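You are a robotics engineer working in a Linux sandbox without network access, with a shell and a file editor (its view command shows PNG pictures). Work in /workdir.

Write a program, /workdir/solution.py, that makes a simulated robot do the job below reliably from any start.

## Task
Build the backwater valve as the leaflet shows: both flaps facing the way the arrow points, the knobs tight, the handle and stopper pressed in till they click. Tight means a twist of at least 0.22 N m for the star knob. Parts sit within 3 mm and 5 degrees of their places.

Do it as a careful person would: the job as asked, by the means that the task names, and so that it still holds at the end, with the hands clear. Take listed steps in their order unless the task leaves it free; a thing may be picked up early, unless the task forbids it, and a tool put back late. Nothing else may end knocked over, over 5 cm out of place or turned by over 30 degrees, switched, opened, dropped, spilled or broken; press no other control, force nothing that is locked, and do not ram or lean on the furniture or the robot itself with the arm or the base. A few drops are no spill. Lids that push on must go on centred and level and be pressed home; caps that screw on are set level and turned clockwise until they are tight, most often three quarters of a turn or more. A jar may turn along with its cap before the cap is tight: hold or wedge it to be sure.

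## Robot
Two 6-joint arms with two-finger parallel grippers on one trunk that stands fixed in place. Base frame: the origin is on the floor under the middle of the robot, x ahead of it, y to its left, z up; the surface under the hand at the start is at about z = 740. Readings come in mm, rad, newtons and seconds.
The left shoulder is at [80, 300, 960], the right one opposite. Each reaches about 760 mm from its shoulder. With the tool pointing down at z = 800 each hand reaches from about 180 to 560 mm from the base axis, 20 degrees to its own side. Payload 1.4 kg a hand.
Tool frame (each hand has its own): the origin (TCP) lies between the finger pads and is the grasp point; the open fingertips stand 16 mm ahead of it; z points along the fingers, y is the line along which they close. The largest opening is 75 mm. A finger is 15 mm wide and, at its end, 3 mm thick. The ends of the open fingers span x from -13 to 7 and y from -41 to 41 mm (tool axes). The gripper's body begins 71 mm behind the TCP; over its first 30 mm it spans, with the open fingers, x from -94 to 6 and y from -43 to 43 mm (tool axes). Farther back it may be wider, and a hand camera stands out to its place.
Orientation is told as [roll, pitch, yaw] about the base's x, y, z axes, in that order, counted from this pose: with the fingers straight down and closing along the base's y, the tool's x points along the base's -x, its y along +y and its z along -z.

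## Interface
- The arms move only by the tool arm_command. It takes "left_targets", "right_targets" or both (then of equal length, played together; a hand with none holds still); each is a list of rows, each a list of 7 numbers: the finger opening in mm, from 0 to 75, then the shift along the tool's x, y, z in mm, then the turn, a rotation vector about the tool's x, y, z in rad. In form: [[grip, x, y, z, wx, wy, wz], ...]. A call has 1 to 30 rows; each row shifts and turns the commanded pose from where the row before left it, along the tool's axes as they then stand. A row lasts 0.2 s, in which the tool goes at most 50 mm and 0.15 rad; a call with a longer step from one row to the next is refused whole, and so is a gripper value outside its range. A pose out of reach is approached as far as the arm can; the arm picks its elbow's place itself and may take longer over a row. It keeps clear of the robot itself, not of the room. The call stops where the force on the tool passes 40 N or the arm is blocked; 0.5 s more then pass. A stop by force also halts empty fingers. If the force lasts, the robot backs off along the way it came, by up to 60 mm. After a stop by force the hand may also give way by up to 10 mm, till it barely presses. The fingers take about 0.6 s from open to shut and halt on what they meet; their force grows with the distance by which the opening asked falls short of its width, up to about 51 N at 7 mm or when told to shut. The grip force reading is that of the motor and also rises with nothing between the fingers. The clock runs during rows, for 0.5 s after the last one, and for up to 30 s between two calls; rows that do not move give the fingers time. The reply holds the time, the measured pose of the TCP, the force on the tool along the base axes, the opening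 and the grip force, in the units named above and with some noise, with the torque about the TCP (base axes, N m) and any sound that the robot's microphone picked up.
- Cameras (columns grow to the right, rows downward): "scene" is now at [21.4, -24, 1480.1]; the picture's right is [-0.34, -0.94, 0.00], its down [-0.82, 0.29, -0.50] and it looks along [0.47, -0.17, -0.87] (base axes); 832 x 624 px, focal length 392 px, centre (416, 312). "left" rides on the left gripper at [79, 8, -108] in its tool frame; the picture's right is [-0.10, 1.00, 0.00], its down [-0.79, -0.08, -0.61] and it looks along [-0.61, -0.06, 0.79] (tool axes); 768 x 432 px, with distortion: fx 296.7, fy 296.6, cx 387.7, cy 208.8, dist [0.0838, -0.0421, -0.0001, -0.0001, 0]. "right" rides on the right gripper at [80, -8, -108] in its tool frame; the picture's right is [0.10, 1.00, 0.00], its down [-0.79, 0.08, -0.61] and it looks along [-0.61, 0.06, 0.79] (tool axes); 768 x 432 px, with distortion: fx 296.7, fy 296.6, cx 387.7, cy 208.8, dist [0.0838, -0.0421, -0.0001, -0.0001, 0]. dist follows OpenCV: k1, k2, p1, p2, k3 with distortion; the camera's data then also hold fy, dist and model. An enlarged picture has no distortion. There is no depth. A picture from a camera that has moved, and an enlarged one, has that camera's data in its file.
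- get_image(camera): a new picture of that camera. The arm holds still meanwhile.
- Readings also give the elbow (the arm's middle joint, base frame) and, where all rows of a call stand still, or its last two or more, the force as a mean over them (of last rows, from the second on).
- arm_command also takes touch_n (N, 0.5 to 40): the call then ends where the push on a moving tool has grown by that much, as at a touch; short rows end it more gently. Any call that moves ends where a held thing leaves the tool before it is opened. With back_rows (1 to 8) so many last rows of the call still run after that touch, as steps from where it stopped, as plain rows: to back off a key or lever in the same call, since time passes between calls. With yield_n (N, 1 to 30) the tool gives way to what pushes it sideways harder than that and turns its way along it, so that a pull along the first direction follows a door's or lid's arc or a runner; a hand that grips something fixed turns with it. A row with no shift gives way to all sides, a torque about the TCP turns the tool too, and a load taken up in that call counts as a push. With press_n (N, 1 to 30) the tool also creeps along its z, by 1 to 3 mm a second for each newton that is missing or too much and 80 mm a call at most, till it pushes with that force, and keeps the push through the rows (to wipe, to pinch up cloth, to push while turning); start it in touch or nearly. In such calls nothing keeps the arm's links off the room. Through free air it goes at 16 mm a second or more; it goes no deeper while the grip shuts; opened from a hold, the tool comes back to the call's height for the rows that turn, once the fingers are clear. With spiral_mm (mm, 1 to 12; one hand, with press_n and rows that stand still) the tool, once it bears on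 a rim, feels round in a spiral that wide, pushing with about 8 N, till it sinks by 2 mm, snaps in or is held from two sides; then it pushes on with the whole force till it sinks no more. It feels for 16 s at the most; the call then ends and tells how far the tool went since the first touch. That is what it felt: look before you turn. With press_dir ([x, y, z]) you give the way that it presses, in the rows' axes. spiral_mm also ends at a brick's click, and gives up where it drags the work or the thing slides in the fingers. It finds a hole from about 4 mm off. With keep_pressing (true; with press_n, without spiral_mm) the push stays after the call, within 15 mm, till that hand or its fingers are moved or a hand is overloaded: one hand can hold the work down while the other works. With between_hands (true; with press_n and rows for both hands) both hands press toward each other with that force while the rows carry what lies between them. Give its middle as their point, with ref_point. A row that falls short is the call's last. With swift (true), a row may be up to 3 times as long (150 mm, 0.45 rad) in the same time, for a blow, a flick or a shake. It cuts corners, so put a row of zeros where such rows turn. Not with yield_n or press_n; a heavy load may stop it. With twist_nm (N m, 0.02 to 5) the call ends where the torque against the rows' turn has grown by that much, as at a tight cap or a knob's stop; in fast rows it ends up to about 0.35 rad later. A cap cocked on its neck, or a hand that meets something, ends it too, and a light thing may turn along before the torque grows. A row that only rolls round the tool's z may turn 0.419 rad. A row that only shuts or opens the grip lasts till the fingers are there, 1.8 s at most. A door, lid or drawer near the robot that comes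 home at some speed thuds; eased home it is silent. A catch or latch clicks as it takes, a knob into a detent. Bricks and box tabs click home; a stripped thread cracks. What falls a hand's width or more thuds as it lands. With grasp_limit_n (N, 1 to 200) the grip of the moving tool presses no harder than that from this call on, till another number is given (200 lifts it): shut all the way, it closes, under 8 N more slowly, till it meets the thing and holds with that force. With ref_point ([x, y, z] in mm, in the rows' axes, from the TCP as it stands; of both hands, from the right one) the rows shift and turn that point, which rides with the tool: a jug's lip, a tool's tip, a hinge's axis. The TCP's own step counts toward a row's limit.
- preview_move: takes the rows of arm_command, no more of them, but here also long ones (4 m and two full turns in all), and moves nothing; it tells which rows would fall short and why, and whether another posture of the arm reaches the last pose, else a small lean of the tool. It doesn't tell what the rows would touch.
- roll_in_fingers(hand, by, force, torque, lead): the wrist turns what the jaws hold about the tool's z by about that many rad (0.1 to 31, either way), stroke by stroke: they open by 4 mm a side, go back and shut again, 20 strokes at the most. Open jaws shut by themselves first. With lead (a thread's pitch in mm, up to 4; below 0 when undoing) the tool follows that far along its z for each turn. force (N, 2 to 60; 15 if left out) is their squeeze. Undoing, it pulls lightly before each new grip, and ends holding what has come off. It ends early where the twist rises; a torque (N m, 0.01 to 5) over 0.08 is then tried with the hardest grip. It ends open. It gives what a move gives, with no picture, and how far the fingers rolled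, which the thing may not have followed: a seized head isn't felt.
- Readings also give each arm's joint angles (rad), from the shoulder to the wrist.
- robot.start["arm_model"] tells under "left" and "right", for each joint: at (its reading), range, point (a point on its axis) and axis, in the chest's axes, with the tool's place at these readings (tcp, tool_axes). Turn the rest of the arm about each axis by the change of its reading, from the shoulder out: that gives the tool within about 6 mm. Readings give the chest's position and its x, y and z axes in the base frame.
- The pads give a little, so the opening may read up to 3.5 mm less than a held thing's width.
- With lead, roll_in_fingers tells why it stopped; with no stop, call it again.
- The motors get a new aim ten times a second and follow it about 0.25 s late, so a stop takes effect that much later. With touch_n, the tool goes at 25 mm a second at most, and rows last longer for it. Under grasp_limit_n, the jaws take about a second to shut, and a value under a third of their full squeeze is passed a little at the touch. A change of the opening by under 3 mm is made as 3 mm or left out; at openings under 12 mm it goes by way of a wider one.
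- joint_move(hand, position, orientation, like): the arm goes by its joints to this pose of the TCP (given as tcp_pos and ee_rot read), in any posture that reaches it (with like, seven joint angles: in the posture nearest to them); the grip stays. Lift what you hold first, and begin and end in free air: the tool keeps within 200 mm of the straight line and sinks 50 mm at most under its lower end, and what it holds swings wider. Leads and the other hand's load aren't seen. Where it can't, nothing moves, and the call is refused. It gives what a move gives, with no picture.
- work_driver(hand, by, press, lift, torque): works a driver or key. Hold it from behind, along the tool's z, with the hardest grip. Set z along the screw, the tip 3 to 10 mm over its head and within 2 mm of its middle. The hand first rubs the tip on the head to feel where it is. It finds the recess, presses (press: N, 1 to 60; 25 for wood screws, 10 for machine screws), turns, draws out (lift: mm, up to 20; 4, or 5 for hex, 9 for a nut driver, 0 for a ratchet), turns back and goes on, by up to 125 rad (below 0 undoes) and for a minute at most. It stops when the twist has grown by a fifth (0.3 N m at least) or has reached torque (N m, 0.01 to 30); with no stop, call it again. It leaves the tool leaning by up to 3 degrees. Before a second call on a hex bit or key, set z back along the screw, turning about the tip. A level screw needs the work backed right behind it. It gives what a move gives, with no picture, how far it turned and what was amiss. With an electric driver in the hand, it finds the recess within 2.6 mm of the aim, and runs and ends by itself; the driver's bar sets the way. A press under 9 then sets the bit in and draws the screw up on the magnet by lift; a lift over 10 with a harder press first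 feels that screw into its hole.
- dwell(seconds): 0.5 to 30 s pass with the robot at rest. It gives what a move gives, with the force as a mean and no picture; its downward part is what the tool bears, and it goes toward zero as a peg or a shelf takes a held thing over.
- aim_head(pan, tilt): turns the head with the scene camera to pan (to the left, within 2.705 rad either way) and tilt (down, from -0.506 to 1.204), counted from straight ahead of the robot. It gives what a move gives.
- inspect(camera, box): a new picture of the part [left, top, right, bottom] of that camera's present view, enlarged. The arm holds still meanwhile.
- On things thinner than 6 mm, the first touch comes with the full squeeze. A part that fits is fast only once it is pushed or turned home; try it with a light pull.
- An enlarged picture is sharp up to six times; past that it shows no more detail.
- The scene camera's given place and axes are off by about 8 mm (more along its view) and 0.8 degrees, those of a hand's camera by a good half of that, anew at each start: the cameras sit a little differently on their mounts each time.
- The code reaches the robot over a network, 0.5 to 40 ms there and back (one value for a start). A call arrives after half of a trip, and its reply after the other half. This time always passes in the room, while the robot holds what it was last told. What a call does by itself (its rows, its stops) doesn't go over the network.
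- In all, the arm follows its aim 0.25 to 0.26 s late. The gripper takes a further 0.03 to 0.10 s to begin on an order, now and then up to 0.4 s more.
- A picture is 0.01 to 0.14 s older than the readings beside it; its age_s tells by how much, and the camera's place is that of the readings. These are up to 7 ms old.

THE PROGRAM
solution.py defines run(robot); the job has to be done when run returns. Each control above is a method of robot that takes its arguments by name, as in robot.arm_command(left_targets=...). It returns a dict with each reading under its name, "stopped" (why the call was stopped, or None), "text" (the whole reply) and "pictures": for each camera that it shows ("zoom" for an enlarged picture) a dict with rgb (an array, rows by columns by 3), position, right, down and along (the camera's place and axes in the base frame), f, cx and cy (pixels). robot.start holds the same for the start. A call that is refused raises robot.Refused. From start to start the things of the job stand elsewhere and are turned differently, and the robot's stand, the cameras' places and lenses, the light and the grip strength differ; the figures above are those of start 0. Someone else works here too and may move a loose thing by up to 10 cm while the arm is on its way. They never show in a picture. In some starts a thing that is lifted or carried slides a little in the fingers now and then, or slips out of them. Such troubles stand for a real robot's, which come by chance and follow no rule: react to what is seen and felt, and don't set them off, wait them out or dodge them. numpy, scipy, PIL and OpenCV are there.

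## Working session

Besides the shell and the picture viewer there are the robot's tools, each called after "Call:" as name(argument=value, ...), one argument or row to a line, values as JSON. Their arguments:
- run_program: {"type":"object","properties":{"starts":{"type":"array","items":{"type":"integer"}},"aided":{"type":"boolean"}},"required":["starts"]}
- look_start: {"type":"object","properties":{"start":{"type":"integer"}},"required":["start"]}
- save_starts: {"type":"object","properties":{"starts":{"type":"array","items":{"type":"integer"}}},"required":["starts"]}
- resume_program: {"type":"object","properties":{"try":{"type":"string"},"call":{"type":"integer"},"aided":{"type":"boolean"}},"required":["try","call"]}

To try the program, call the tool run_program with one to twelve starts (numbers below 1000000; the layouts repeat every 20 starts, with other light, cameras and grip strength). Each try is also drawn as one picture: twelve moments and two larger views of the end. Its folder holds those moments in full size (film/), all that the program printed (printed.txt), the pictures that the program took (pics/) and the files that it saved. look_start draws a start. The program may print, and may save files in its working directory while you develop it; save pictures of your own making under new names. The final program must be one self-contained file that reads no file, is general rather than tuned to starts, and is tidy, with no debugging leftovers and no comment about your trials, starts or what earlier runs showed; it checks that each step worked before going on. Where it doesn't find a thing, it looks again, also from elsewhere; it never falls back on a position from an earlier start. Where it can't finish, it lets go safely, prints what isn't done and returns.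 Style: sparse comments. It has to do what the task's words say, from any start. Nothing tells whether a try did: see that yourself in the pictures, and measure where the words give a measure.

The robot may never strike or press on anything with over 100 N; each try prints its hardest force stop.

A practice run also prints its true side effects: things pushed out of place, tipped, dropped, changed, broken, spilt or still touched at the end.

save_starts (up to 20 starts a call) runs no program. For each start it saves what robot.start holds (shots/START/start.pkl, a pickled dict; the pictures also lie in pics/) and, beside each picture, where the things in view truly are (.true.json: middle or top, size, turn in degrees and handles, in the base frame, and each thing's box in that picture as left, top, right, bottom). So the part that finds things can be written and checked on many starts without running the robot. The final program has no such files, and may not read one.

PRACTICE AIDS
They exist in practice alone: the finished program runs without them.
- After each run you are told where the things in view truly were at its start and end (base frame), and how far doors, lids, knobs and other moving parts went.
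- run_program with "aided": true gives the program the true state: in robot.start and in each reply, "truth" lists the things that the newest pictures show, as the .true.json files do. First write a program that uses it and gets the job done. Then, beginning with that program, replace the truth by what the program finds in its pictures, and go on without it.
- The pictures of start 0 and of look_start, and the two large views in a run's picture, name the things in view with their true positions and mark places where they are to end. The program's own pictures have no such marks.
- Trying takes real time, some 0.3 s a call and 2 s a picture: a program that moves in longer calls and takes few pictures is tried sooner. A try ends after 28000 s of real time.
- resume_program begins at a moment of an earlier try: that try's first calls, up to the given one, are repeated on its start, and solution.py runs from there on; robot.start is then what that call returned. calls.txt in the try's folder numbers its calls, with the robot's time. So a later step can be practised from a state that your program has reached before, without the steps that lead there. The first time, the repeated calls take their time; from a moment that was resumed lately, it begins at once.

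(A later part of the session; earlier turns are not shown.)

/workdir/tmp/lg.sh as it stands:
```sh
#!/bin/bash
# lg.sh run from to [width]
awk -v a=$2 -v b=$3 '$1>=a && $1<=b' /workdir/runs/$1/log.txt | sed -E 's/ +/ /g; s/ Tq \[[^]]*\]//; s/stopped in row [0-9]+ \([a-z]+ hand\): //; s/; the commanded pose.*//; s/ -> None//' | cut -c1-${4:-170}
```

```bash
cd /workdir && cat tmp/ev.sh && grep -n "STEP\|TROUBLE\|NO PLAN\|thing \|PLAN\|fetch" runs/032_start48/log.txt | cut -c1-220 | head -80
```

```text
#!/bin/bash
# ev.sh run [from to] [extra pattern]
awk -v a=${2:-0} -v b=${3:-99999} '$1>=a && $1<=b' /workdir/runs/$1/log.txt | grep -E "PLAN|TROUBLE|STEP|STOPPED|TEXT${4:+|$4}" | grep -v "as much as was asked" | sed -E 's/ +/ /g; s/ Tq \[[^]]*\]//; s/stopped in row [0-9]+ \([a-z]+ hand\): //; s/; the commanded pose.*//; s/ -> None//; s/ cpu [0-9.]+//' | cut -c1-${W:-190}
122:  64   144s   thing leaflet <335.6,313.6,-149.3 y-14 t0> [ 882.4 -376.9  873.2] yaw -104.7 
123:  64   144s   thing lid <328.5,6.9,-150.3 y7 t0> [ 575.1 -367.4  757.4] yaw -83.2 
124:  64   144s   thing gasket <-274.1,-159.6,-134.0 y3 t0> [414.8 236.7 757.5] yaw -87.6 
125:  64   144s   thing steel gate <-266.3,77.9,-139.9 y-86 t2> [647.2 226.2 815.2] yaw -176.2 
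126:  64   144s   thing black gate <-272.1,149.5,-140.7 y-86 t3> [718.4 231.1 814.3] yaw -176.3 
127:  64   144s   thing knob 1 <-226.6,-20.5,-150.0 y25 t0> [554.  186.7 752.4] yaw -65.3 
128:  64   144s   thing knob 2 <341.8,-190.0,-150.0 y-69 t0> [ 376.9 -379.2  752.4] yaw -159.9 
129:  64   144s   thing knob 3 <-36.6,-191.9,-150.0 y5 t0> [380.2  -1.8 752.5] yaw -85.7 
130:  64   144s   thing handle <95.7,-228.1,-133.6 y-126 t98> [ 359.5 -109.5  752.4] yaw 143.3 
131:  64   144s   thing stopper <140.6,-114.3,-150.0 y-19 t0> [ 455.8 -178.3  755.3] yaw -109.5 
132:  64   144s   thing block <250.5,-154.7,-150.3 y-0 t0> [ 414.3 -287.8  756.7] yaw -90.6 
133:  64   144s   thing knob 4 <21.2,173.9,-150.2 y52 t0> [746.3 -62.7 752.3] yaw -38.4 
137:  65   144s === STEP steel gate
154:  66   144s   PLAN steel gate 6.6 cpu 3.8: (take left w44([-4,0,124] 38)) (pass <-94.2,-167.9,-14.2 y121 t49> right w6([0,-41,97] 68)) put <-45.0,0.0,-90.0 y-0 t0>
174:  75   163s   PLAN steel gate 6.7 cpu 2.5: (pass <-94.2,-167.9,-14.2 y121 t49> right w6([0,-41,97] 68)) put <-45.0,0.0,-90.0 y-0 t0>
176:  76   170s          STOPPED stopped in row 8 (left hand): the held thing left the tool; the commanded pose is now the measured one
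177:  76   170s          TEXT stopped in row 8 (left hand): the held thing left the tool; the commanded pose is now the measured one
178:  76   170s       TROUBLE in travel : the steel gate slipped out of the fingers
179:  76   170s     TROUBLE in hand_over : the steel gate slipped out of the fingers
180:  76   170s   TROUBLE in put : the steel gate slipped out of the fingers
223:  89   200s   PLAN steel gate 6.3 cpu 3.0: (take left w44([1,0,125] 60)) (pass <-325.7,-146.0,-50.2 y19 t40> right w6([0,-41,97] 45)) put <-45.0,0.0,-100.5 y-0 t0>
243: 100   236s   PLAN steel gate 2.6 cpu 0.0: put <-45.0,0.0,-90.0 y-0 t0>
290: 128   289s === STEP black gate
307: 129   289s   PLAN black gate 6.2 cpu 2.5: (take left w44([-7,0,125] 90)) (pass <-144.1,-218.9,-76.4 y140 t48> right w6([0,-41,97] 38)) put <25.0,0.0,-100.5 y-0 t0>
327: 140   308s   PLAN black gate 6.2 cpu 2.1: (pass <-144.1,-218.9,-76.4 y140 t48> right w6([0,-41,97] 38)) put <25.0,0.0,-100.5 y-0 t0>
347: 160   355s   PLAN black gate 1.2 cpu 0.0: put <25.0,0.0,-100.5 y-0 t0>
408: 199   417s === STEP gasket
409: 199   417s fetch knob 1
424: 200   417s   PLAN gasket 11.8 cpu 92.9: (take left w28([-96,0,-3] 8)) (pass <-279.4,-11.4,11.9 y-113 t58> right w28([96,20,1] 45)) put <84.1,173.5,-35.9 y146 t80>
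432: 203   454s   PLAN gasket 11.8 cpu 77.9: (take left w28([-96,0,-3] 8)) (pass <-279.4,-11.4,11.9 y-113 t58> right w28([96,20,1] 45)) put <84.1,173.5,-35.9 y146 t80>
452: 212   494s   PLAN gasket 11.8 cpu 73.8: (pass <-279.4,-11.4,11.9 y-113 t58> right w28([96,20,1] 45)) put <84.1,173.5,-35.9 y146 t80>
474: 230   593s   PLAN gasket 8.1 cpu 5.8: put <84.1,173.5,-35.9 y146 t80>
549: 262   716s fetch knob 2
563: 263   716s   TROUBLE in fetch : no way found to get at the knob 2
582: 264   716s fetch knob 1
596: 265   716s   PLAN gasket 3.8 cpu 0.1: put <124.1,183.7,-41.1 y146 t70>
625: 279   787s fetch knob 2
639: 280   787s   TROUBLE in fetch : no way found to get at the knob 2
658: 281   787s fetch knob 2
672: 282   787s   TROUBLE in fetch : no way found to get at the knob 2
691: 283   787s fetch knob 2
705: 284   787s   TROUBLE in fetch : no way found to get at the knob 2
724: 285   787s fetch knob 2
738: 286   787s   TROUBLE in fetch : no way found to get at the knob 2
771: 288   787s   PLAN gasket 0.6 cpu 0.0: put <0.0,0.0,8.5 y180 t0>
816: 312   894s === STEP lid
831: 313   894s   PLAN lid 0.0 cpu 0.0: (take right w14([-3,11,18] 52)) put <0.0,0.0,3.0 y-0 t0>
851: 326   912s   PLAN lid 0.0 cpu 0.0: put <0.0,0.0,3.0 y-0 t0>
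917: 364   966s === STEP knob 1
932: 365   966s   PLAN knob 1 3.9 cpu 2.6: (take right w38([-1,1,12] 52)) (lay <75.0,-130.7,-150.0 y-111 t0>) (take left w37([0,-2,12] 52)) put <-97.0,77.0,18.0 y-96 t0>
952: 375   985s   PLAN knob 1 3.2 cpu 2.3: (lay <-14.1,-123.4,-150.0 y-118 t0>) (take left w37([0,-2,12] 52)) put <-97.0,77.0,18.0 y-96 t0>
964: 385  1023s   PLAN knob 1 0.7 cpu 0.3: (take left w37([0,-2,12] 52)) put <-97.0,77.0,18.0 y-96 t0>
985: 397  1055s   PLAN knob 1 0.9 cpu 0.0: put <-97.0,77.0,18.0 y-120 t0>
1299: 663  1467s === STEP knob 2
1314: 664  1467s   PLAN knob 2 25.0 cpu 31.4: (take left w38([-6,0,20] 105)) (pass <-150.9,-173.7,-29.4 y153 t147> right w18([0,0,7] 180)) (pass <-142.6,-198.3,-41.6 y-116 t106> left w37([0,-2,12] 52)) (lay <-161.2,-166.
1328: 674  1514s       TROUBLE in grab : the left hand met something
1329: 674  1514s     TROUBLE in take : the left hand met something
1330: 674  1514s   TROUBLE in put : the left hand met something
1352: 678  1525s   PLAN knob 2 23.3 cpu 30.8: (take left w38([-6,0,20] 105)) (pass <-150.9,-173.7,-29.4 y153 t147> right w18([0,0,7] 180)) (pass <-142.6,-198.3,-41.6 y-116 t106> left w37([0,-2,12] 52)) (lay <-148.7,-182.
1366: 687  1571s       TROUBLE in grab : the left hand met something
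1367: 687  1571s     TROUBLE in take : the left hand met something
1368: 687  1571s   TROUBLE in put : the left hand met something
1391: 691  1580s   NO PLAN knob 2 <-180.8,-56.6,-142.0 y-131 t56> pick 0 put 120
1392: 691  1580s   TROUBLE in put : no way found to bring the knob 2 to its place
1412: 692  1580s   NO PLAN knob 2 <-180.8,-56.6,-142.0 y-131 t56> pick 0 put 120
1413: 692  1580s   TROUBLE in put : no way found to bring the knob 2 to its place
1433: 693  1580s   NO PLAN knob 2 <-180.8,-56.6,-142.0 y-131 t56> pick 0 put 120
1434: 693  1580s   TROUBLE in put : no way found to bring the knob 2 to its place
1454: 694  1580s   NO PLAN knob 2 <-180.8,-56.6,-142.0 y-131 t56> pick 0 put 120
1455: 694  1580s   TROUBLE in put : no way found to bring the knob 2 to its place
1475: 695  1580s   NO PLAN knob 2 <-180.8,-56.6,-142.0 y-131 t56> pick 0 put 120
1476: 695  1580s   TROUBLE in put : no way found to bring the knob 2 to its place
1496: 696  1580s   NO PLAN knob 2 <-180.8,-56.6,-142.0 y-131 t56> pick 0 put 120
1497: 696  1580s   TROUBLE in put : no way found to bring the knob 2 to its place
1517: 697  1580s   NO PLAN knob 2 <-180.8,-56.6,-142.0 y-131 t56> pick 0 put 120
1518: 697  1580s   TROUBLE in put : no way found to bring the knob 2 to its place
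```

View /workdir/runs/032_start48/film.png

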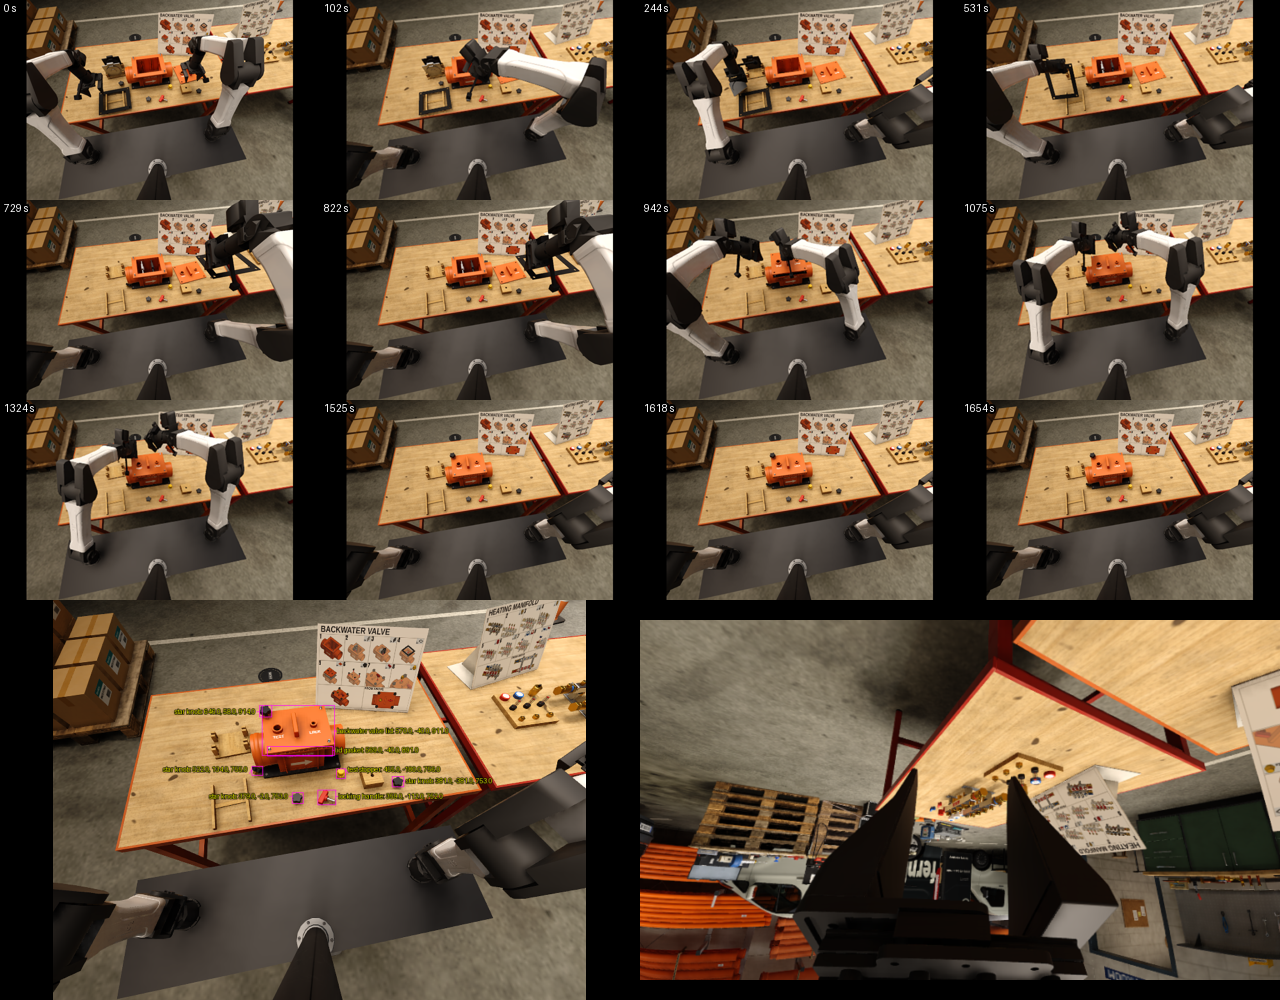

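```bash
cd /workdir && cat src/plan.py
```

```text
# ---------------------------------------------------------------- grips and how to chain them

Grip = collections.namedtuple("Grip", "T width opening cost")
Kind = collections.namedtuple("Kind", "grips lift middle spare spin", defaults=(10, 0))
EXTRA_LEG = 2.0
MAKESHIFT = 1.5  # the cost of a grip that is only good for picking up what has fallen
ROOM, SCANT_ROOM = 2.0, -1.2  # the shapes are drawn generously, so a thing in a tight spot is still tried for
MEETING_ROOM = ((230, -260, 810), (600, 260, 1150))


def pinch(tip, R, width, cost=0.0, spare=14.0):
    """The grip that has the fingertips at this point of a thing."""
    return Grip(pose(vec(*tip) - 14 * R[:, 2], R), width, min(OPEN, width + spare), cost)


def tip_drop(lean):
    return 2 * math.cos(lean) + 6.5 * abs(math.sin(lean))


def angles(first, last, step):
    return np.radians(np.arange(first, last + 0.1, step))


def gate_grips():
    for yaw, lean in itertools.product((0, math.pi), angles(-90, 90, 7.5)):
        for depth, cost in ((7, 0.0), (1, 0.5))[:1 + (abs(lean) > 1)]:
            tip = rz(yaw) @ vec(depth * math.sin(lean), 0, 118.5 + tip_drop(lean))
            yield pinch(tip, tool_axes(yaw, lean), 44, cost)
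    for yaw, lean in itertools.product((-math.pi / 2, math.pi / 2), angles(-60, 75, 15)):
        yield pinch(rz(yaw) @ vec(10 * math.sin(lean), 0, 111.5 + tip_drop(lean)), tool_axes(yaw, lean), 14)
    for y, z, off, flip in itertools.product((-41, 41), (22, 97), angles(-45, 45, 7.5), (0, math.pi)):
        inward = math.atan2(-math.copysign(1, y), math.copysign(1, z - 60))
        yield pinch((0, y, z), tool_axes(math.pi / 2, inward + off) @ rz(flip), 6, 0.4, 20)


def gasket_grips():
    for lean, flip, side in itertools.product(angles(0, 82.5, 7.5), (0, math.pi), (-1, 1)):
        z, flat, edge_on = tip_drop(lean) - 5.5, lean > 0.8, 0.85 < lean < 1
        for y in (-40, -20, 0, 20, 40):
            yield pinch((96 * side, y, z), tool_axes(math.pi / 2 + flip, lean), 28, (y / 50) ** 2 + flat + edge_on, 12)
        for x in () if flat else (-30, 0, 30):
            yield pinch((x, 77 * side, z), tool_axes(flip, lean), 26, (x / 50) ** 2, 12)
        for along in (-30, 0, 30) if lean < 0.7 else ():
            yield pinch((96 * side, along, z + 7), tool_axes(math.pi / 2 + flip, lean), 28, 3 + lean, 12)
            yield pinch((along, 77 * side, z + 7), tool_axes(flip, lean), 26, 3 + lean, 12)


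def lid_grips():
    for lean, flip, y in itertools.product(angles(-15, 52.5, 7.5), (0, math.pi), (-20, 0)):
        tip = vec(BAR, 0, 12 + tip_drop(lean)) + rz(flip) @ vec(0, y + 14 * math.sin(lean), 0)
        yield pinch(tip, tool_axes(math.pi / 2 + flip, lean), 14, abs(y) / 30, 20)
    for lean, yaw in itertools.product(angles(0, 45, 15), angles(0, 345, 15)):
        swivel = 6 * math.cos(yaw) ** 4
        yield pinch((TEST, 0, 10.5 + tip_drop(lean)), tool_axes(yaw, lean), 36, 3.0 + swivel)
        yield pinch((LOCK, 0, 10.5 + tip_drop(lean)), tool_axes(yaw, lean), 23, 3.5 + swivel)
    for side, slant, flip in itertools.product(angles(0, 270, 90), angles(-30, 30, 15), (0, math.pi)):
        yield pinch(rz(side) @ vec(-74, 0, 4) * (1.27, 1, 1), tool_axes(side + slant, math.pi / 2) @ rz(math.pi / 2 + flip), 8, 5.0, 20)


def grips_from_below(depth, width):
    """For a round part that has landed on its head."""
    for lean, yaw in itertools.product(angles(0, 45, 15), angles(0, 330, 30)):
        yield pinch((0, 0, depth - tip_drop(lean)), rx(math.pi) @ tool_axes(yaw, lean), width, MAKESHIFT)


def knob_grips():
    for lean, yaw in itertools.product(angles(-15, 52.5, 7.5), angles(0, 354, 6)):
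        across = LOBE_AT * np.sin(np.arange(5) * FIFTH - yaw)
        tip = rz(yaw) @ vec(4 * math.sin(lean) - 4 * math.cos(lean), (across.max() + across.min()) / 2, 6 + tip_drop(lean))
        askew = abs(wrap(yaw - math.pi / 2, FIFTH / 2)) > 0.05
        yield pinch(tip, tool_axes(yaw, lean), np.ptp(across) + 2 * LOBE, 0.3 * askew + 0.2 * abs(lean))
    for lean, yaw in itertools.product(angles(-120, 120, 15), angles(0, 342, 18)):
        across, R = LOBE_AT * np.sin(np.arange(5) * FIFTH - yaw), tool_axes(yaw, lean)
        if not -0.3 < lean < 0.9:
            yield pinch(rz(yaw) @ vec(0, (across.max() + across.min()) / 2, 18.7) + 6 * R[:, 2], R, np.ptp(across) + 2 * LOBE, MAKESHIFT)
    yield from grips_from_below(9.0, 18)


def handle_grips():
    for lean, flip in itertools.product(angles(-180, 172.5, 7.5), (0, math.pi)):
        R = tool_axes(math.pi / 2 + flip, lean)
        for depth in (7, 3, 0):
            yield pinch(vec(0, 0, 48.5) + R @ vec(1, 0, depth), R, 56, (7 - depth) / 8, 12)
        for z in (15, 9):
            yield pinch(vec(0, 0, z) + R @ vec(1, 0, 5), R, 11, 2.5 - z / 10)
        R = rx(math.pi / 2) @ tool_axes(flip, lean)
        for x in (-21, 21):
            yield pinch(vec(x, 0, 48.5) + R @ vec(1, 0, 4), R, 16.5, 1.2)


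def stopper_grips():
    for lean, yaw in itertools.product(angles(-15, 52.5, 7.5), angles(0, 345, 15)):
        yield pinch((0, 0, 18 + tip_drop(lean)), tool_axes(yaw, lean), 26, spare=18)
    for lean, yaw in itertools.product(angles(-105, 105, 15), angles(0, 345, 15)):
        if not -0.3 < lean < 0.9:
            yield pinch(rz(yaw) @ vec(5 * math.sin(lean), 0, 17 + tip_drop(lean)), tool_axes(yaw, lean), 26, MAKESHIFT)
    yield from grips_from_below(8.0, 24)


@functools.lru_cache(None)
def kind_of(shape):
    """How a shape is handled: its grips, the lift that frees it, its middle, the spare opening, and how it may spin in a grip."""
    kind = {GATE: Kind(gate_grips, 50, 62 * UP), GASKET: Kind(gasket_grips, 25, 0 * UP), LID: Kind(lid_grips, 25, 5 * UP),
            KNOB: Kind(knob_grips, 30, 15 * UP, 17, 0.12), HANDLE: Kind(handle_grips, 35, 40 * UP), STOPPER: Kind(stopper_grips, 35, 16 * UP)}[shape]

    def free(grip):
        openings = (grip.opening, grip.width + 7)[:1 + (shape is HANDLE)]
        return all(shape.clearance(apply(grip.T, hand_shape("left", round(opening)).cloud)) > 1.2 + 2 * k for k, opening in enumerate(openings))

    return kind._replace(grips=list(filter(free, kind.grips())))


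def backed(T, by=BACK_OFF, up=1.0):
    """Tool poses drawn back along the fingers, and up."""
    way = up * UP - T[..., :3, 2]
    return shifted(T, way * by / np.linalg.norm(way, axis=-1, keepdims=True))


def lift_off(arm, thing, T, way, obstacles):
    """The shift that lifts a gripped thing, and the room for it: straight up, or else the way the hand came."""
    for shift in kind_of(thing.shape).lift * np.array([UP, way])[:1 + (way[2] > 0.6 and thing.shape is not GATE)]:
        room = min(arm.room_at(shifted(T, share * shift), obstacles, 50) for share in (0.5, 1))
        if room > 2:
            break
    return shift, room


def strain(margin):
    return np.where(margin > 0.035, 1.5 * np.clip(1 - margin / 0.35, 0, 1) ** 3, np.inf)


class Planner:
    """Finds the holds that take a thing to a goal: one, or more by way of the bench or from hand to hand.

    A hold is a number that stands for an arm and a grip. A goal is a cost and the poses that the thing passes through."""

    def __init__(self, cell, thing, goals):
        self.cell, self.thing, self.goals, self.kind = cell, thing, goals, kind_of(thing.shape)
        self.holder = next((arm for arm in cell.arms if arm.held is thing), None)
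        self.grips = list(self.kind.grips)
        if self.holder:
            self.grips.append(self.holder.hold._replace(T=inv(self.holder.grasp)))
        self.G = np.array([g.T for g in self.grips])
        self.slack = 0.045 * (np.arange(len(self.G)) == len(self.kind.grips))  # a hold that is had already is not given up lightly
        self.obstacles = cell.obstacles(without=[thing])
        self.cost = np.tile([g.cost for g in self.grips], 2)
        unfit = np.where((self.cost == MAKESHIFT) & (thing.shape is KNOB), np.inf, 0)
        self.put = np.array([cost + unfit + self.strains(np.array(poses)).max(0) for cost, poses in goals])
        self.places = [thing.T]
        self.rest = self.resting(self.places)
        for arm, grip in thing.missed:
            alike = np.abs(self.G[:, :3, :3] - grip.T[:3, :3]).max((1, 2)) < 0.2
            self.rest[0] += 3 * np.outer([other is arm for other in cell.arms], alike).ravel()
        self.swap, self.checked = None, {}

    def hold(self, h):
        return self.cell.arms[h // len(self.grips)], self.grips[h % len(self.grips)]

    def strains(self, poses, change=lambda T: T, slack=0.0):
        parts = (change(some[:, None] @ self.G) for some in batches(poses, 100))
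        return np.block([[strain(arm.margins(T) + slack + self.slack) for arm in self.cell.arms] for T in parts])

    def resting(self, places):
        poses = np.array(places)
        corners = np.concatenate(hand_shape("left", OPEN).corners)
        lowest = np.array([(poses[:, 2] @ G @ np.c_[corners, np.ones(len(corners))].T).min(1) for G in self.G]).T
        cost = np.maximum.reduce([self.strains(poses), np.minimum(self.strains(poses, backed, 0.02) / 2, 1.0),
                                  self.strains(poses, lambda T: shifted(T, self.kind.lift * UP), 0.03) / 2])
        return np.where(np.tile(lowest, 2) > TABLE + 0.2, cost, np.inf)

    def add_bench(self):
        self.places += self.cell.free_places(self.thing)
        self.rest = np.r_[self.rest[:1], self.resting(self.places)[1:]]

    def add_air(self):
        rng, n, field = np.random.default_rng(1), len(self.grips), Field(self.obstacles)
        middles = rng.uniform(*MEETING_ROOM, (60000, 3))
        middles = middles[(field(middles) > 70) & (rng.exponential(1.5, len(middles)) > self.cell.hazard(middles) - 1)][:6000]
        self.air = np.array([pose(p - R @ self.kind.middle, R) for p, R in zip(middles, Rotation.random(len(middles), rng).as_matrix())])
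        twist = self.air[:, 2, :3] @ np.cross(self.G[:, :3, 1], self.kind.middle - self.G[:, :3, 3]).T / 60
        self.aloft = np.maximum(self.strains(self.air), self.strains(self.air, lambda T: backed(T, 60, 0))) + np.tile(twist ** 2, 2)
        hand, (k, h) = np.r_[spread_out(hand_shape("left", 40).cloud, 14), [WRIST_IN_TOOL - 100 * UP]], np.nonzero(self.aloft < 20)
        room = np.concatenate([field(carried(self.air[k[some]] @ self.G[h[some] % n], hand)).min(1) for some in batches(np.arange(len(k)), 5000)])
        self.aloft[k, h] += np.where(room > 38, self.cell.hazard(middles)[k] / 6, np.inf)
        self.aloft[field(carried(self.air, spread_out(self.thing.shape.cloud, 12))).min(1) < 38] = np.inf
        like = np.exp(-8 * self.aloft)
        pairs = -np.log(like[:, :n].T @ like[:, n:] + 1e-300) / 8
        self.swap = np.full((2 * n, 2 * n), np.inf)
        self.swap[:n, n:] = np.where(pairs < 20, np.maximum(pairs, 0), np.inf)
        self.swap[n:, :n] = self.swap[:n, n:].T

    # ---- checks, made only for the steps that a chain would use

    def room_to_take(self, h, P, least):
        arm, grip = self.hold(h)
        T = P @ grip.T
        room = arm.room_at(T, self.obstacles, grip.opening)
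        if room > least:
            way, out = arm.way_out(T, self.obstacles + [(self.thing.shape, P)], grip.opening)
            room = min(room, out, lift_off(arm, self.thing, T, way, self.obstacles)[1])
        return room

    def room_to_put(self, h, k):
        arm, grip = self.hold(h)
        tools = [P @ grip.T for P in self.goals[k][1]]
        return min(arm.room_at(T, self.obstacles, grip.width + self.kind.spare - 2) for T in tools + [backed(tools[-1], 40)])

    def room_between(self, a, b):
        (giver, g), (taker, t) = self.hold(a), self.hold(b)
        pairs = [(g.T, g.width, backed(t.T, d, 0), t.opening) for d in (0, 30)]
        pairs += [(backed(g.T, d, 0), g.width + 8, t.T, t.width) for d in (0, 30)]
        room = 60.0
        for A, wide_a, B, wide_b in pairs:
            if room > 4:
                room = min(room, giver.shape(wide_a).clearance(apply(inv(A) @ B, taker.shape(wide_b).cloud), within=15))
        return min(room, *(self.thing.shape.clearance(apply(backed(x.T, d, 0), taker.shape(x.opening).cloud)) + 3
                           for x in (g, t) for d in (15, 35))) if room > 4 else room

    def meeting(self, a, b):
        (giver, g), (taker, t) = self.hold(a), self.hold(b)
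        cost = self.aloft[:, a] + self.aloft[:, b]
        for k in np.argsort(cost)[:12]:
            P = self.air[k]
            load = apply(inv(g.T), self.thing.shape.cloud)
            if np.isfinite(cost[k]) and giver.room_at(P @ g.T, self.obstacles, g.opening, load) > 30:
                links = giver.bodies(giver.joints_for(P @ g.T)[0])[1:]
                if min(taker.room_at(backed(P @ t.T, d, 0), self.obstacles + links, t.opening) for d in (0, 60)) > 20:
                    return P

    def passes(self, step):
        """Checks a step; one that fails is struck out, and one with little room costs more."""
        if step not in self.checked:
            what, h, k = step
            table, at = {"place": (self.rest, (k, h)), "put": (self.put, (k, h)), "pass": (self.swap, (h, k))}[what]
            least = SCANT_ROOM if (what, k) == ("place", 0) else ROOM
            room = (self.room_to_take(h, self.places[k], least) if what == "place" else
                    self.room_to_put(h, k) if what == "put" else self.room_between(h, k) - 2)
            self.checked[step] = self.meeting(h, k) if what == "pass" and room > least else room
            extra = np.inf if room <= least or self.checked[step] is None else np.interp(room, (SCANT_ROOM, 1, ROOM, 5), (16, 4, 0.3, 0))
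            table[at] += extra
            return extra == 0
        return True

    # ---- search

    def first_cost(self):
        """What the best hold on the thing costs where it is."""
        while True:
            h = int(np.argmin(self.rest[0] + self.cost))
            if np.isinf(self.rest[0, h]) or self.passes(("place", h, 0)):
                return self.rest[0, h] + self.cost[h]

    def chain(self):
        direct = self.put.min(0)
        value, by_bench, by_air = self.cost + direct, np.full(len(direct), np.inf), np.full(len(direct), np.inf)
        for _ in range(3 if len(self.places) > 1 or self.swap is not None else 0):
            if len(self.places) > 1:
                onward = (self.rest[1:] + value).min(1)
                by_bench = (self.rest[1:] + onward[:, None]).min(0) + EXTRA_LEG
            if self.swap is not None:
                by_air = (self.swap + value).min(1) + 1.5 * EXTRA_LEG
            value = self.cost + np.minimum.reduce([direct, by_bench, by_air])
        if self.holder:
            h = (self.cell.arms.index(self.holder) + 1) * len(self.grips) - 1
            total, steps = value[h], []
        else:
            h = int(np.argmin(self.rest[0] + value))
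            total, steps = self.rest[0, h] + value[h], [("place", h, 0)]
        while np.isfinite(total) and len(steps) < 12:
            way = np.argmin([direct[h], by_bench[h], by_air[h]])
            if way == 0:
                return total, steps + [("put", h, int(np.argmin(self.put[:, h])))]
            if way == 1:
                k = 1 + int(np.argmin(self.rest[1:, h] + onward))
                after = int(np.argmin(self.rest[k] + value))
                steps += [("place", h, k), ("place", after, k)]
            else:
                after = int(np.argmin(self.swap[h] + value))
                steps.append(("pass", h, after))
            h = after
        return np.inf, None

    def best(self):
        for _ in range(2500):
            total, steps = self.chain()
            if steps is None or all([self.passes(step) for step in steps]):
                return total, steps
        return np.inf, None

    def solve(self, direct=False):
        """Steps: ("take", arm, grip), ("lay", pose), ("pass", pose, arm, grip) and at last ("put", goal's poses)."""
        total, steps = self.best()
        for widen, bound in ((self.add_bench, 1.5 * EXTRA_LEG), (self.add_air, 4 * EXTRA_LEG)):
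            if total > bound and not direct:
                widen()
                total, steps = self.best()
        if steps is None:
            raise Trouble(f"no way found to bring the {self.thing.name} to its place")
        self.total, holding, plan = total, bool(self.holder), []
        for step in steps:
            what, h, k = step
            if what == "place":
                plan.append(("lay", self.places[k]) if holding else ("take", *self.hold(h)))
                holding = not holding
            else:
                plan.append(("put", self.goals[k][1]) if what == "put" else ("pass", self.checked[step], *self.hold(k)))
        return plan
```

```bash
cd /workdir && cat tmp/ld.py tmp/map.py; ls runs/032_start48/state*; tmp/lg.sh 032_start48 664 691 170 | grep -v "~\|confirm\|guesses" | head -50
```

```text
import os,sys;os.environ['MODS']='geo vis parts hand way arm sur plan act job'
exec(open('/workdir/dv.py').read());exec(open('/workdir/src/dev.py').read())
DEV['file']=open('/dev/null','w')
class R0: start=None; Refused=Exception
def state(path):
    c=restore(R0,path); DEV['cell']=None; return c
note=lambda *a,**k:None
def topdown(c,extra=(),s=0.55):
    im=np.full((int(1000*s),int(1500*s),3),255,np.uint8)
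    def px(P): P=np.atleast_2d(P);return np.c_[(750-P[:,1])*s,(1000-P[:,0])*s].round().astype(np.int32)
    T,h=c.top;cv2.polylines(im,[px(apply(T,np.c_[rectangle(-h[0],h[0],-h[1],h[1]),np.zeros(4)]))],True,(200,200,200))
    for n,t in list(c.things.items()):
        for p in t.shape.corners: cv2.polylines(im,[cv2.convexHull(px(apply(t.T,p)))],True,(0,0,0))
        cv2.putText(im,n[:1]+n[-1:] if 'knob' in n else n[:4],tuple(map(int,px(t.middle())[0])),0,.4,(255,0,0))
    for sh,T,col in extra:
        for p in sh.corners: cv2.polylines(im,[cv2.convexHull(px(apply(T,p)))],True,col)
    for a in c.arms:
        for r in (5,620,680): cv2.circle(im,tuple(map(int,px(a.kin.base)[0])),int(r*s),(0,160,0))
    return im
runs/032_start48/state_127.pkl
runs/032_start48/state_198.pkl
runs/032_start48/state_311.pkl
runs/032_start48/state_363.pkl
runs/032_start48/state_64.pkl
runs/032_start48/state_662.pkl
 664 1467s review . (leaflet knob 2 knob 3 knob 4 handle stopper block)
 664 1467s search (lid gasket steel gate black gate knob 1 knob 2 knob 3 knob 4)
 664 1467s `locate -> knob 2 
 664 1467s put knob 2 ((0.00 (<97.0,77.0,40.0 y-0 t0> <97.0,77.0,24.0 y-0 t0> <97.0,77.0,18.0 y-0 t0> <97.0,77.0,11.0 y-0 t0> <97.0,77.0,11.0 y-9 t0> <97.0,77.0,11.0 y-18
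 664 1467s PLAN knob 2 25.0 cpu 31.4: (take left w38([-6,0,20] 105)) (pass <-150.9,-173.7,-29.4 y153 t147> right w18([0,0,7] 180)) (pass <-142.6,-198.3,-41.6 y-116 t106> 
 664 1467s take knob 2 left w38([-6,0,20] 105)
 664 1467s grab knob 2 left w38([-6,0,20] 105)
 665 1498s L fingers 51.91 | at [-576.5 -408.7 193.3] lag [2.4 2.4 1.9] open 53.5 F [-0. 0. -0.] 
 667 1506s L travel <-189.2,-85.4,-82.1 y-131 t131> | at [-190.6 -85.2 -81.3] lag [0.3 1.4 0.8] open 53.5 F [-0. 0. -0.] 
 668 1506s spot left knob 2 (8 8 4 0.05 0.05 0.10) -> <-180.9,-57.0,-141.9 y-131 t56> 
 669 1509s L glide <-180.0,-65.8,-107.5 y-132 t131> 60 touch_n=14 | at [-181.9 -64.4 -104.9] lag [1.4 1.9 2.6] open 53.5 F [ 1. -1. -1.] 
 671 1511s L settle <-180.0,-65.8,-107.5 y-132 t131> 1.20 -> 0.40 | at [-180.1 -65.5 -107.6] lag [ 0.2 0. -0.1] open 53.5 F [-0. 0. 0.] 
 672 1511s spot left knob 2 (8 8 4 0.05 0.05 0.10) -> <-182.2,-56.1,-141.9 y-131 t55> 
 673 1513s STOPPED the force on the tool changed by as much as was asked
 673 1513s L glide <-176.0,-49.2,-126.1 y-132 t130> 25 touch_n=14 -> the force on the tool changed by as much as was asked; the c | at [-176.8 -50.3 -124.3] lag [0.3 0.4 
 674 1514s L glide <-180.1,-65.5,-107.6 y-132 t131> | at [-179. -65.5 -108.6] lag [ 0. -1.2 -1. ] open 53.5 F [ 0. -1. 0.] 
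 674 1514s TROUBLE in grab : the left hand met something
 674 1514s TROUBLE in take : the left hand met something
 674 1514s TROUBLE in put : the left hand met something
 674 1514s recover
 674 1514s clear_off left
 675 1515s L glide <-188.1,-75.8,-87.7 y-132 t131> 40 | at [-188.9 -76.4 -87.6] lag [-0.6 0.8 0.2] open 53.5 F [-0. -1. 1.] 
 677 1525s L travel [ 1.2 -0.3 1.7 1.2 0. 0. ] | at [-573.8 -410.2 191.7] lag [ 0.8 -0.3 0.3] open 53.5 F [0. 1. 0.] cpu 2.1
 677 1525s clear_off right
 677 1525s clear_off left
 677 1525s clear_off right
 677 1525s locate knob 2 <97.0,77.0,15.0 y-0 t0> [1.5 1.5 6. 0.01 0.01 0.3 ]
 677 1525s scan scene (leaflet knob 2 knob 3 knob 4 handle stopper block)
 678 1525s review . (leaflet knob 2 knob 3 knob 4 handle stopper block)
 678 1525s search (lid gasket steel gate black gate knob 1 knob 2 knob 3 knob 4)
 678 1525s `locate -> knob 2 
 678 1525s put knob 2 ((0.00 (<97.0,77.0,40.0 y-0 t0> <97.0,77.0,24.0 y-0 t0> <97.0,77.0,18.0 y-0 t0> <97.0,77.0,11.0 y-0 t0> <97.0,77.0,11.0 y-9 t0> <97.0,77.0,11.0 y-18
 678 1525s PLAN knob 2 23.3 cpu 30.8: (take left w38([-6,0,20] 105)) (pass <-150.9,-173.7,-29.4 y153 t147> right w18([0,0,7] 180)) (pass <-142.6,-198.3,-41.6 y-116 t106> 
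 678 1525s take knob 2 left w38([-6,0,20] 105)
 678 1525s grab knob 2 left w38([-6,0,20] 105)
 679 1556s L fingers 51.91 | at [-574.4 -410.8 192.1] lag [-0.6 0.6 0.4] open 53.5 F [-0. 0. -0.] 
 681 1564s L travel <-206.1,-83.5,-87.2 y-132 t130> | at [-204.2 -83.5 -85.6] lag [ 0.1 -1.9 1.6] open 53.5 F [-1. 1. 1.] 
 682 1564s spot left knob 2 (8 8 4 0.05 0.05 0.10) -> <-184.0,-56.5,-141.7 y-131 t56> 
 683 1566s L glide <-190.0,-63.8,-109.8 y-132 t131> 60 touch_n=14 | at [-189.2 -64.5 -108.8] lag [-0.7 -0.8 0.9] open 53.5 F [-0. 0. 1.] 
 684 1567s L settle <-190.0,-63.8,-109.8 y-132 t131> 1.20 -> 0.79 | at [-189.6 -64.2 -110.6] lag [-0.2 -0.3 -0.4] open 53.5 F [-0. 0. -0.] 
 685 1567s spot left knob 2 (8 8 4 0.05 0.05 0.10) -> <-180.8,-56.6,-142.0 y-131 t56> 
 686 1570s STOPPED the force on the tool changed by as much as was asked
 686 1570s L glide <-174.4,-49.7,-126.3 y-132 t131> 25 touch_n=14 -> the force on the tool changed by as much as was asked; the c | at [-176.5 -51.4 -123.8] lag [ 0.3 -0.
 687 1571s L glide <-189.6,-64.2,-110.6 y-132 t131> | at [-188.7 -63.9 -111.9] lag [ 0.3 -0.9 -1.3] open 53.5 F [1. 0. 0.] 
 687 1571s TROUBLE in grab : the left hand met something
 687 1571s TROUBLE in take : the left hand met something
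 687 1571s TROUBLE in put : the left hand met something
 687 1571s recover
 687 1571s clear_off left
 688 1572s L glide <-197.5,-74.1,-90.9 y-132 t132> 40 | at [-197.9 -74. -90.6] lag [0.1 0.4 0.3] open 53.5 F [ 1. -0. -1.] 
```

```bash
cd /workdir && cat src/act.py
```

```text
# ---------------------------------------------------------------- handling things

ARM_SLOP, GRASP_SLOP = stiffness((2, 2, 2, 0.006, 0.006, 0.006)), vec(2.5, 0.6, 2.5, 0.012, 0.06, 0.012)
ALONG_PADS = vec(1, 0, 1, 0, 1, 0)
HEAD_SURE = stiffness((0.3, 0.3, 0.3, 0.001, 0.001, 0.001))
RUB = 2.5  # N
IN_HAND = (5, 5, 5, 0.02, 0.02, 0.02)


def in_series(*infos):
    """The information that is left when the errors of several measurements add up."""
    return np.linalg.inv(sum(np.linalg.inv(info + stiffness((100, 100, 100, 1, 1, 1))) for info in infos))


def sideways_doubt(info, points, centre):
    """How far (mm, one sigma) these points may be off sideways."""
    J = np.array([np.r_[axis, np.cross(p - centre, axis)] for p in points for axis in np.eye(3)[:2]])
    return math.sqrt(((J @ np.linalg.inv(info)) * J).sum(1).max())


def grasp_slop(arm, scale=1.0):
    spread, axis = np.linalg.inv(stiffness(GRASP_SLOP * (1 + (scale - 1) * ALONG_PADS), arm.place()[:3, :3])), arm.held.T[:3, 2]
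    spread[3:, 3:] += kind_of(arm.held.shape).spin ** 2 * np.outer(axis, axis)
    return np.linalg.inv(spread)


def between_pads(arm, grasp):
    """The nearest grasp that lies flat between the pads."""
    ideal = inv(arm.hold.T)
    return twisted(ideal, twist_between(ideal, grasp, TIPS) * ALONG_PADS, TIPS)


def edge_on(thing, view):
    return thing.shape is GATE and abs(unit(thing.middle() - view.T[:3, 3]) @ thing.T[:3, 0]) < 0.25


class Hands(Bench):
    def __init__(self, robot):
        super().__init__(robot)
        self.valve, self.built = BODY, ["body"]

    def holder(self, thing):
        return next((arm for arm in self.arms if arm.held is thing), None)

    # ---- measuring

    def spot(self, arm, thing, loose):
        """Fits a thing that this hand does not hold in its view; returns its pose if it is there."""
        view = arm.look(thing.corners(), 14).without(thing.name)
        fit = find_edges(thing.shape, thing.T, [view], loose)
        if fit.support > 0.4 and coloured(SORTS[thing.name], fit.T, view, 0.3):
            return fit.T

    def pinpoint(self, arm, thing):
        """Corrects the pose of a loose thing from close by; one that is gone is looked for round there."""
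        T = self.spot(arm, thing, thing.play)
        if T is None:
            del self.things[thing.name]
            self.scan(arm)
            raise Trouble(f"the {thing.name} is not where it should be")
        thing.T = T

    def regard(self, arm, view=None):
        """Finds how the held thing sits in the fingers; returns how sure that is."""
        thing, tool = arm.held, arm.place()
        if edge_on(thing, arm.sight()):
            return grasp_slop(arm)
        view = (view or arm.look(thing.corners(), 15)).without(thing.name)
        fits = [find_edges(thing.shape, tool @ arm.taken, [view], grasp_slop(arm, scale), apply(tool, TIPS)) for scale in (1, 3)]
        slid = fits[1].support > max(fits[0].support + 0.08, 0.5) and fits[1].count > max(60, 0.9 * fits[0].count * (fits[0].support > 0.5))
        fit = fits[slid]
        seen, arm.askew = fit.support > 0.4 and fit.count > 30, fit.support < 0.4 and fit.count > 60
        if arm.askew:
            raise Trouble(f"the {thing.name} does not sit right in the fingers")
        if seen:
            thing.T, arm.grasp = fit.T, inv(tool) @ fit.T
            arm.taken = between_pads(arm, arm.grasp) if slid else arm.taken
        return fit.info * seen + grasp_slop(arm)

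    def set_by_valve(self, arm, view, centre):
        """Corrects an arm, and its view, by how the valve shows; returns how sure that is."""
        prior = ARM_SLOP if arm.sure is None else arm.sure
        fit = find_edges(self.valve, self.body.T, [view.without(*self.built)], prior, centre)
        if fit.support < 0.45:
            return prior
        change = self.body.T @ inv(fit.T)
        view.T, arm.local = change @ view.T, change @ arm.local
        return fit.info + ARM_SLOP

    def gauge(self, arm, lead, watcher):
        """Finds where the held thing truly is against the valve; lead is its points that matter."""
        thing, centre = arm.held, apply(arm.place(), TIPS)
        points = apply(thing.T, lead)
        focus = np.r_[thing.corners(), points - 20 * UP]
        view = arm.look(focus, 45)
        in_hand, at_valve = self.regard(arm, view), self.set_by_valve(arm, view, centre)
        found = T = arm.place() @ arm.grasp
        info, unseen = in_series(in_hand, at_valve), edge_on(thing, arm.sight())
        for camera in filter(None, (watcher, self.head)):
            gain = in_series(camera.sight().without(thing.name).information(thing.shape, T, centre), HEAD_SURE)
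            gain = gain * (not edge_on(thing, camera.sight()))
            if camera is watcher or sideways_doubt(info + gain, points, centre) < sideways_doubt(info, points, centre) - 0.06:
                view, sure = camera.look(focus, 50), HEAD_SURE
                if camera is watcher:
                    sure = watcher.sure = self.set_by_valve(watcher, view, centre)
                view = view.without(thing.name)
                fit = find_edges(thing.shape, found, [view], in_series(info, sure) / 2, centre, spacing=4)
                if camera is watcher and unseen:
                    slid = find_edges(thing.shape, found, [view], in_series(info, sure, grasp_slop(arm, 3)), centre, spacing=4)
                    fit = slid if slid.support > fit.support + 0.08 else fit
                    if fit.support < 0.42:
                        self.check_swing(arm, watcher)
                if fit.support > 0.4:
                    found, info = fit.T, info + in_series(fit.info, sure)
        slid_by = np.linalg.solve(in_hand, in_series(in_hand, at_valve) @ twist_between(T, found, centre))
        arm.grasp = inv(arm.place()) @ twisted(T, slid_by, centre)
        arm.taken = between_pads(arm, arm.grasp)
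        arm.grasp = arm.taken if unseen else arm.grasp
        thing.T, arm.local = found, found @ inv(arm.place() @ arm.grasp) @ arm.local

    def check_swing(self, arm, watcher):
        """Looks whether the held thing has swung round between the pads."""
        thing, tool, centre = arm.held, arm.place(), apply(arm.place(), TIPS)
        view = watcher.look(centre, 190).without(thing.name)
        starts = [turned(tool @ arm.grasp, rot(a * tool[:3, 1]), centre) for a in angles(-75, 75, 15)]
        fits = [find_edges(thing.shape, T, [view], in_series(grasp_slop(arm, 2), ARM_SLOP), centre, spacing=4) for T in starts]
        fit = max(fits, key=lambda fit: fit.support * (fit.count > 60))
        if fit.support > 0.5 and gap(fit.T, thing.T)[1] > 0.15:
            arm.grasp = arm.taken = between_pads(arm, inv(tool) @ fit.T)
            raise Trouble(f"the {thing.name} has swung in the fingers")

    def post_watcher(self, arm, poses, lead):
        """Sends the free hand to where its camera best adds to this one's view of the held thing."""
        watcher, thing, centre = self.other(arm), arm.held, apply(arm.place(), TIPS)

        def information(view, known=0):
            return in_series(view.without(thing.name).information(thing.shape, thing.T, centre) * (not edge_on(thing, view)) + known,
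                             view.without(*self.built).information(self.valve, self.body.T, centre) + ARM_SLOP)

        def doubt(q):
            return sideways_doubt(known + information(watcher.sight(watcher.place(q) @ watcher.mount)), thing.corners(), centre)

        known = information(arm.sight(), grasp_slop(arm))
        obstacles = self.obstacles(watcher) + [b for P in poses for b in arm.bodies(arm.joints_for(P @ inv(arm.grasp))[0], OPEN)]
        for q in sorted(self.near_views(watcher, apply(poses[1], lead).mean(0), 180, 0.1, obstacles, 45, 40), key=doubt)[:3]:
            with contextlib.suppress(Trouble):
                watcher.travel(q, 40)
                return watcher

    # ---- taking and laying

    def reach_to(self, arm, T, speed):
        start = arm.place()
        if arm.glide(T, speed, touch_n=14) or arm.settle(T, 1.2) > 6:
            arm.aim = arm.read
            arm.glide(start)
            raise Trouble(f"the {arm.name} hand met something")

    def clasp(self, arm, thing, grip):
        arm.fingers(0)
        if not -4.5 < arm.opening - grip.width < 3:
            arm.fingers(grip.opening)
            raise Trouble(f"the {thing.name} was not gripped")
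        arm.held, arm.hold, arm.askew, thing.view = thing, grip._replace(width=arm.opening + 0.5), False, None
        arm.grasp = arm.taken = between_pads(arm, inv(arm.place()) @ thing.T)

    def unhand(self, arm, spare=None):
        thing, arm.held = arm.held, None
        arm.fingers(arm.hold.width + (spare or kind_of(thing.shape).spare))

    def draw_back(self, arm):
        arm.aim = arm.read
        arm.glide(shifted(arm.place(), 50 * arm.way_out(arm.place(), self.obstacles())[0]))

    def grab(self, thing, arm, grip):
        """Closes the hand on a thing where it is; tells whether it was still near enough to the plan for that."""
        planned = thing.T
        thing.missed.append((arm, grip))
        self.other(arm).retire()
        arm.fingers(grip.opening)
        way, _ = arm.way_out(planned @ grip.T, self.obstacles(), grip.opening)
        arm.travel(shifted(planned @ grip.T, BACK_OFF * way))
        for by in (25, 0):
            self.pinpoint(arm, thing)
            T = thing.T
            moved = gap(planned @ grip.T, T @ grip.T)[0] > 12
            if moved or arm.joints_for(T @ grip.T)[1] < 0:
                thing.missed *= not moved
                return False
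            grazing = apply(T @ grip.T, arm.shape().cloud)[:, 2].min() < TABLE + 2.5
            self.reach_to(arm, shifted(T @ grip.T, by * way - 2.5 * grazing * UP), 60 if by else 25)
        self.clasp(arm, thing, grip)
        thing.missed.clear()
        return True

    def take(self, thing, arm, grip):
        if self.grab(thing, arm, grip):
            thing.home = thing.T if thing.home is None else thing.home
            way, _ = arm.way_out(arm.place(), self.obstacles())
            T = shifted(arm.place(), lift_off(arm, thing, arm.place(), way, self.obstacles())[0])
            for _ in range(8):
                if arm.glide(T, 50):
                    raise Trouble(f"the {thing.name} does not come free")
                if thing.play is ON_BENCH or self.resting_gap(apply(thing.T, thing.shape.cloud)) > 12 or arm.room_at(shifted(T, 20 * UP), []) < 0:
                    break
                T = shifted(T, 20 * UP)
            arm.settle(T, 4, tries=2)
            self.regard(arm)

    def lay(self, arm, P):
        thing = arm.held
        arm.travel(shifted(P, kind_of(thing.shape).lift * UP) @ inv(arm.grasp))
        self.regard(arm)
        arm.glide(shifted(P, 8 * UP) @ inv(arm.grasp), 40, touch_n=14)
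        arm.glide(shifted(P, -3 * UP) @ inv(arm.grasp), 12, touch_n=6)
        self.unhand(arm)
        thing.T, thing.play = P, ON_BENCH
        self.draw_back(arm)
        self.pinpoint(arm, thing)

    def set_down(self, arm):
        """Lets go of the held thing on any free spot of the bench, where it has to be found anew."""
        (bench, half), obstacles, load = self.top, self.obstacles(arm), apply(arm.grasp, arm.held.shape.cloud)
        for u in self.rng.uniform(-1, 1, (3000, 4)):
            T = pose(apply(bench, (*(u[:2] * half), 0)), tool_axes(math.pi * u[2], 0.6 + 0.6 * u[3]))
            T = shifted(T, (TABLE + 30 - apply(T, load)[:, 2].min()) * UP)
            if self.margin(apply(T, load)).min() > 120 and arm.room_at(T, obstacles, None, load) > 29:
                arm.travel(T)
                arm.glide(shifted(T, -34 * UP), 15, touch_n=6)
                name = arm.held.name
                self.unhand(arm, 25)
                self.draw_back(arm)
                del self.things[name]
                return

    def hand_over(self, giver, P, taker, grip):
        thing = giver.held
        taker.retire()
        giver.travel(P @ inv(giver.grasp))
        self.regard(giver)
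        taker.fingers(grip.opening)
        taker.travel(backed(thing.T @ grip.T, 60, 0))
        try:
            for by in (25, 0):
                T = self.spot(taker, thing, IN_HAND)
                if T is None:
                    raise Trouble(f"the {taker.name} hand's camera does not make out the {thing.name}")
                taker.local = thing.T @ inv(T) @ taker.local
                self.reach_to(taker, backed(thing.T @ grip.T, by, 0), 60 if by else 25)
            self.clasp(taker, thing, grip)
        except Trouble:
            taker.glide(backed(taker.place(), 45, 0), 50)
            raise
        self.unhand(giver, 20)
        giver.glide(backed(giver.place(), 60, 0))
        giver.retire()
        self.regard(taker)

    def bring(self, thing, goals):
        """Gets the thing into a hold from which it can reach a goal; returns the arm and that goal's poses."""
        for _ in range(10):
            (what, *step), arm = Planner(self, thing, goals).solve()[0], self.holder(thing)
            if what == "put":
                return arm, step[0]
            if what == "take":
                self.take(thing, *step)
            elif what == "lay":
                self.lay(arm, *step)
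            else:
                self.hand_over(arm, *step)
        raise Trouble(f"no good hold on the {thing.name}")

    # ---- putting in

    def line_up(self, arm, P, lead, watcher):
        for _ in range(3):
            arm.glide(P @ inv(arm.grasp), 40)
            arm.settle(P @ inv(arm.grasp), 1.0, apply(arm.grasp, lead), 3)
            before = apply(arm.held.T, lead)
            self.gauge(arm, lead, watcher)
            if np.abs(apply(arm.held.T, lead) - before)[:, :2].max() < 0.7:
                break
        arm.settle(P @ inv(arm.grasp), 0.6, apply(arm.grasp, lead), 8)

    def work_in(self, arm, P, force):
        """Bears on the held thing where it has come to rest, and rubs it round in a spiral so that it can slip in."""
        P = shifted(P, (arm.held.T - P)[2, 3] * UP)
        ways = [rz(k * math.pi / 4)[:, 0] * share for k, share in enumerate(np.r_[0, np.linspace(0, 1, 17), [1] * 6, 0.5, 0])]
        aims = [arm.aim_for(shifted(P, way) @ inv(arm.grasp), force * (0.9 * way - UP), P[:3, 3]) for way in ways]
        arm.send(aims + aims[-1:])

    def lower(self, arm, end, short):
        """Takes the held thing down to the end in growing steps, working it past what it catches on."""
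        step, stuck, worked = 6.0, 0, 0
        for _ in range(25):
            high = (arm.held.T - end)[2, 3]
            to = max(high - step, 0)
            arm.glide(shifted(end, to * UP) @ inv(arm.grasp), 20, touch_n=14)
            step, high = 1.6 * step, (arm.held.T - end)[2, 3]
            if high - to > 3.2 and high > short:
                if stuck == 3 or worked == 4:
                    break
                self.work_in(arm, end, RUB * (1 + stuck))
                step, stuck, worked = 6.0, (stuck + 1) * (high - (arm.held.T - end)[2, 3] < 2.5 + stuck), worked + 1
            elif to == 0 or high - to > 3.2:
                return True
        return False

    def put(self, thing, goals, lead, short):
        """Lowers the thing from a goal's first pose by way of the second to within short of the third, and holds on."""
        arm, poses = self.bring(thing, goals)
        self.other(arm).retire()
        arm.travel(poses[0] @ inv(arm.grasp))
        watcher = self.post_watcher(arm, poses, lead)
        self.gauge(arm, lead, watcher)
        for _ in range(4):
            self.line_up(arm, poses[1], lead, watcher)
            if self.lower(arm, poses[2], short):
                self.gauge(arm, lead, watcher)
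                off = apply(thing.T, lead) - apply(poses[2], lead)
                if np.linalg.norm(off[:, :2].mean(0)) < 5.5 and off[:, 2].max() < short + 2:
                    return arm, poses
            arm.glide(shifted(poses[1], 3 * UP) @ inv(arm.grasp), 30, touch_n=20)
        raise Trouble(f"the {thing.name} does not go in")

    def leave(self, arm):
        """Takes an open hand off the work, and both arms out of the way."""
        self.draw_back(arm)
        self.other(arm).retire()
        arm.retire()

    def clear_off(self, arm):
        """After a mishap: frees the hand from whatever it is close to, leaving what sticks fast, and parks the arm."""
        arm.aim = arm.read
        if not arm.held and arm.grip == 0:
            arm.fingers(arm.opening + 14)
        for _ in range(5):
            load = apply(arm.grasp, arm.held.shape.cloud) if arm.held else None
            if arm.room(arm.q, self.obstacles(arm), None, load) > 20:
                break
            start = arm.place()
            arm.glide(shifted(start, 25 * UP) if arm.held else backed(start, 25, 0.5), 40)
            if arm.held and (arm.place() - start)[2, 3] < 12 and arm.force[2] < -8:
                arm.glide(start, 40)
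                self.unhand(arm)
        if arm.held and arm.askew:
            self.set_down(arm)
        arm.retire()
```

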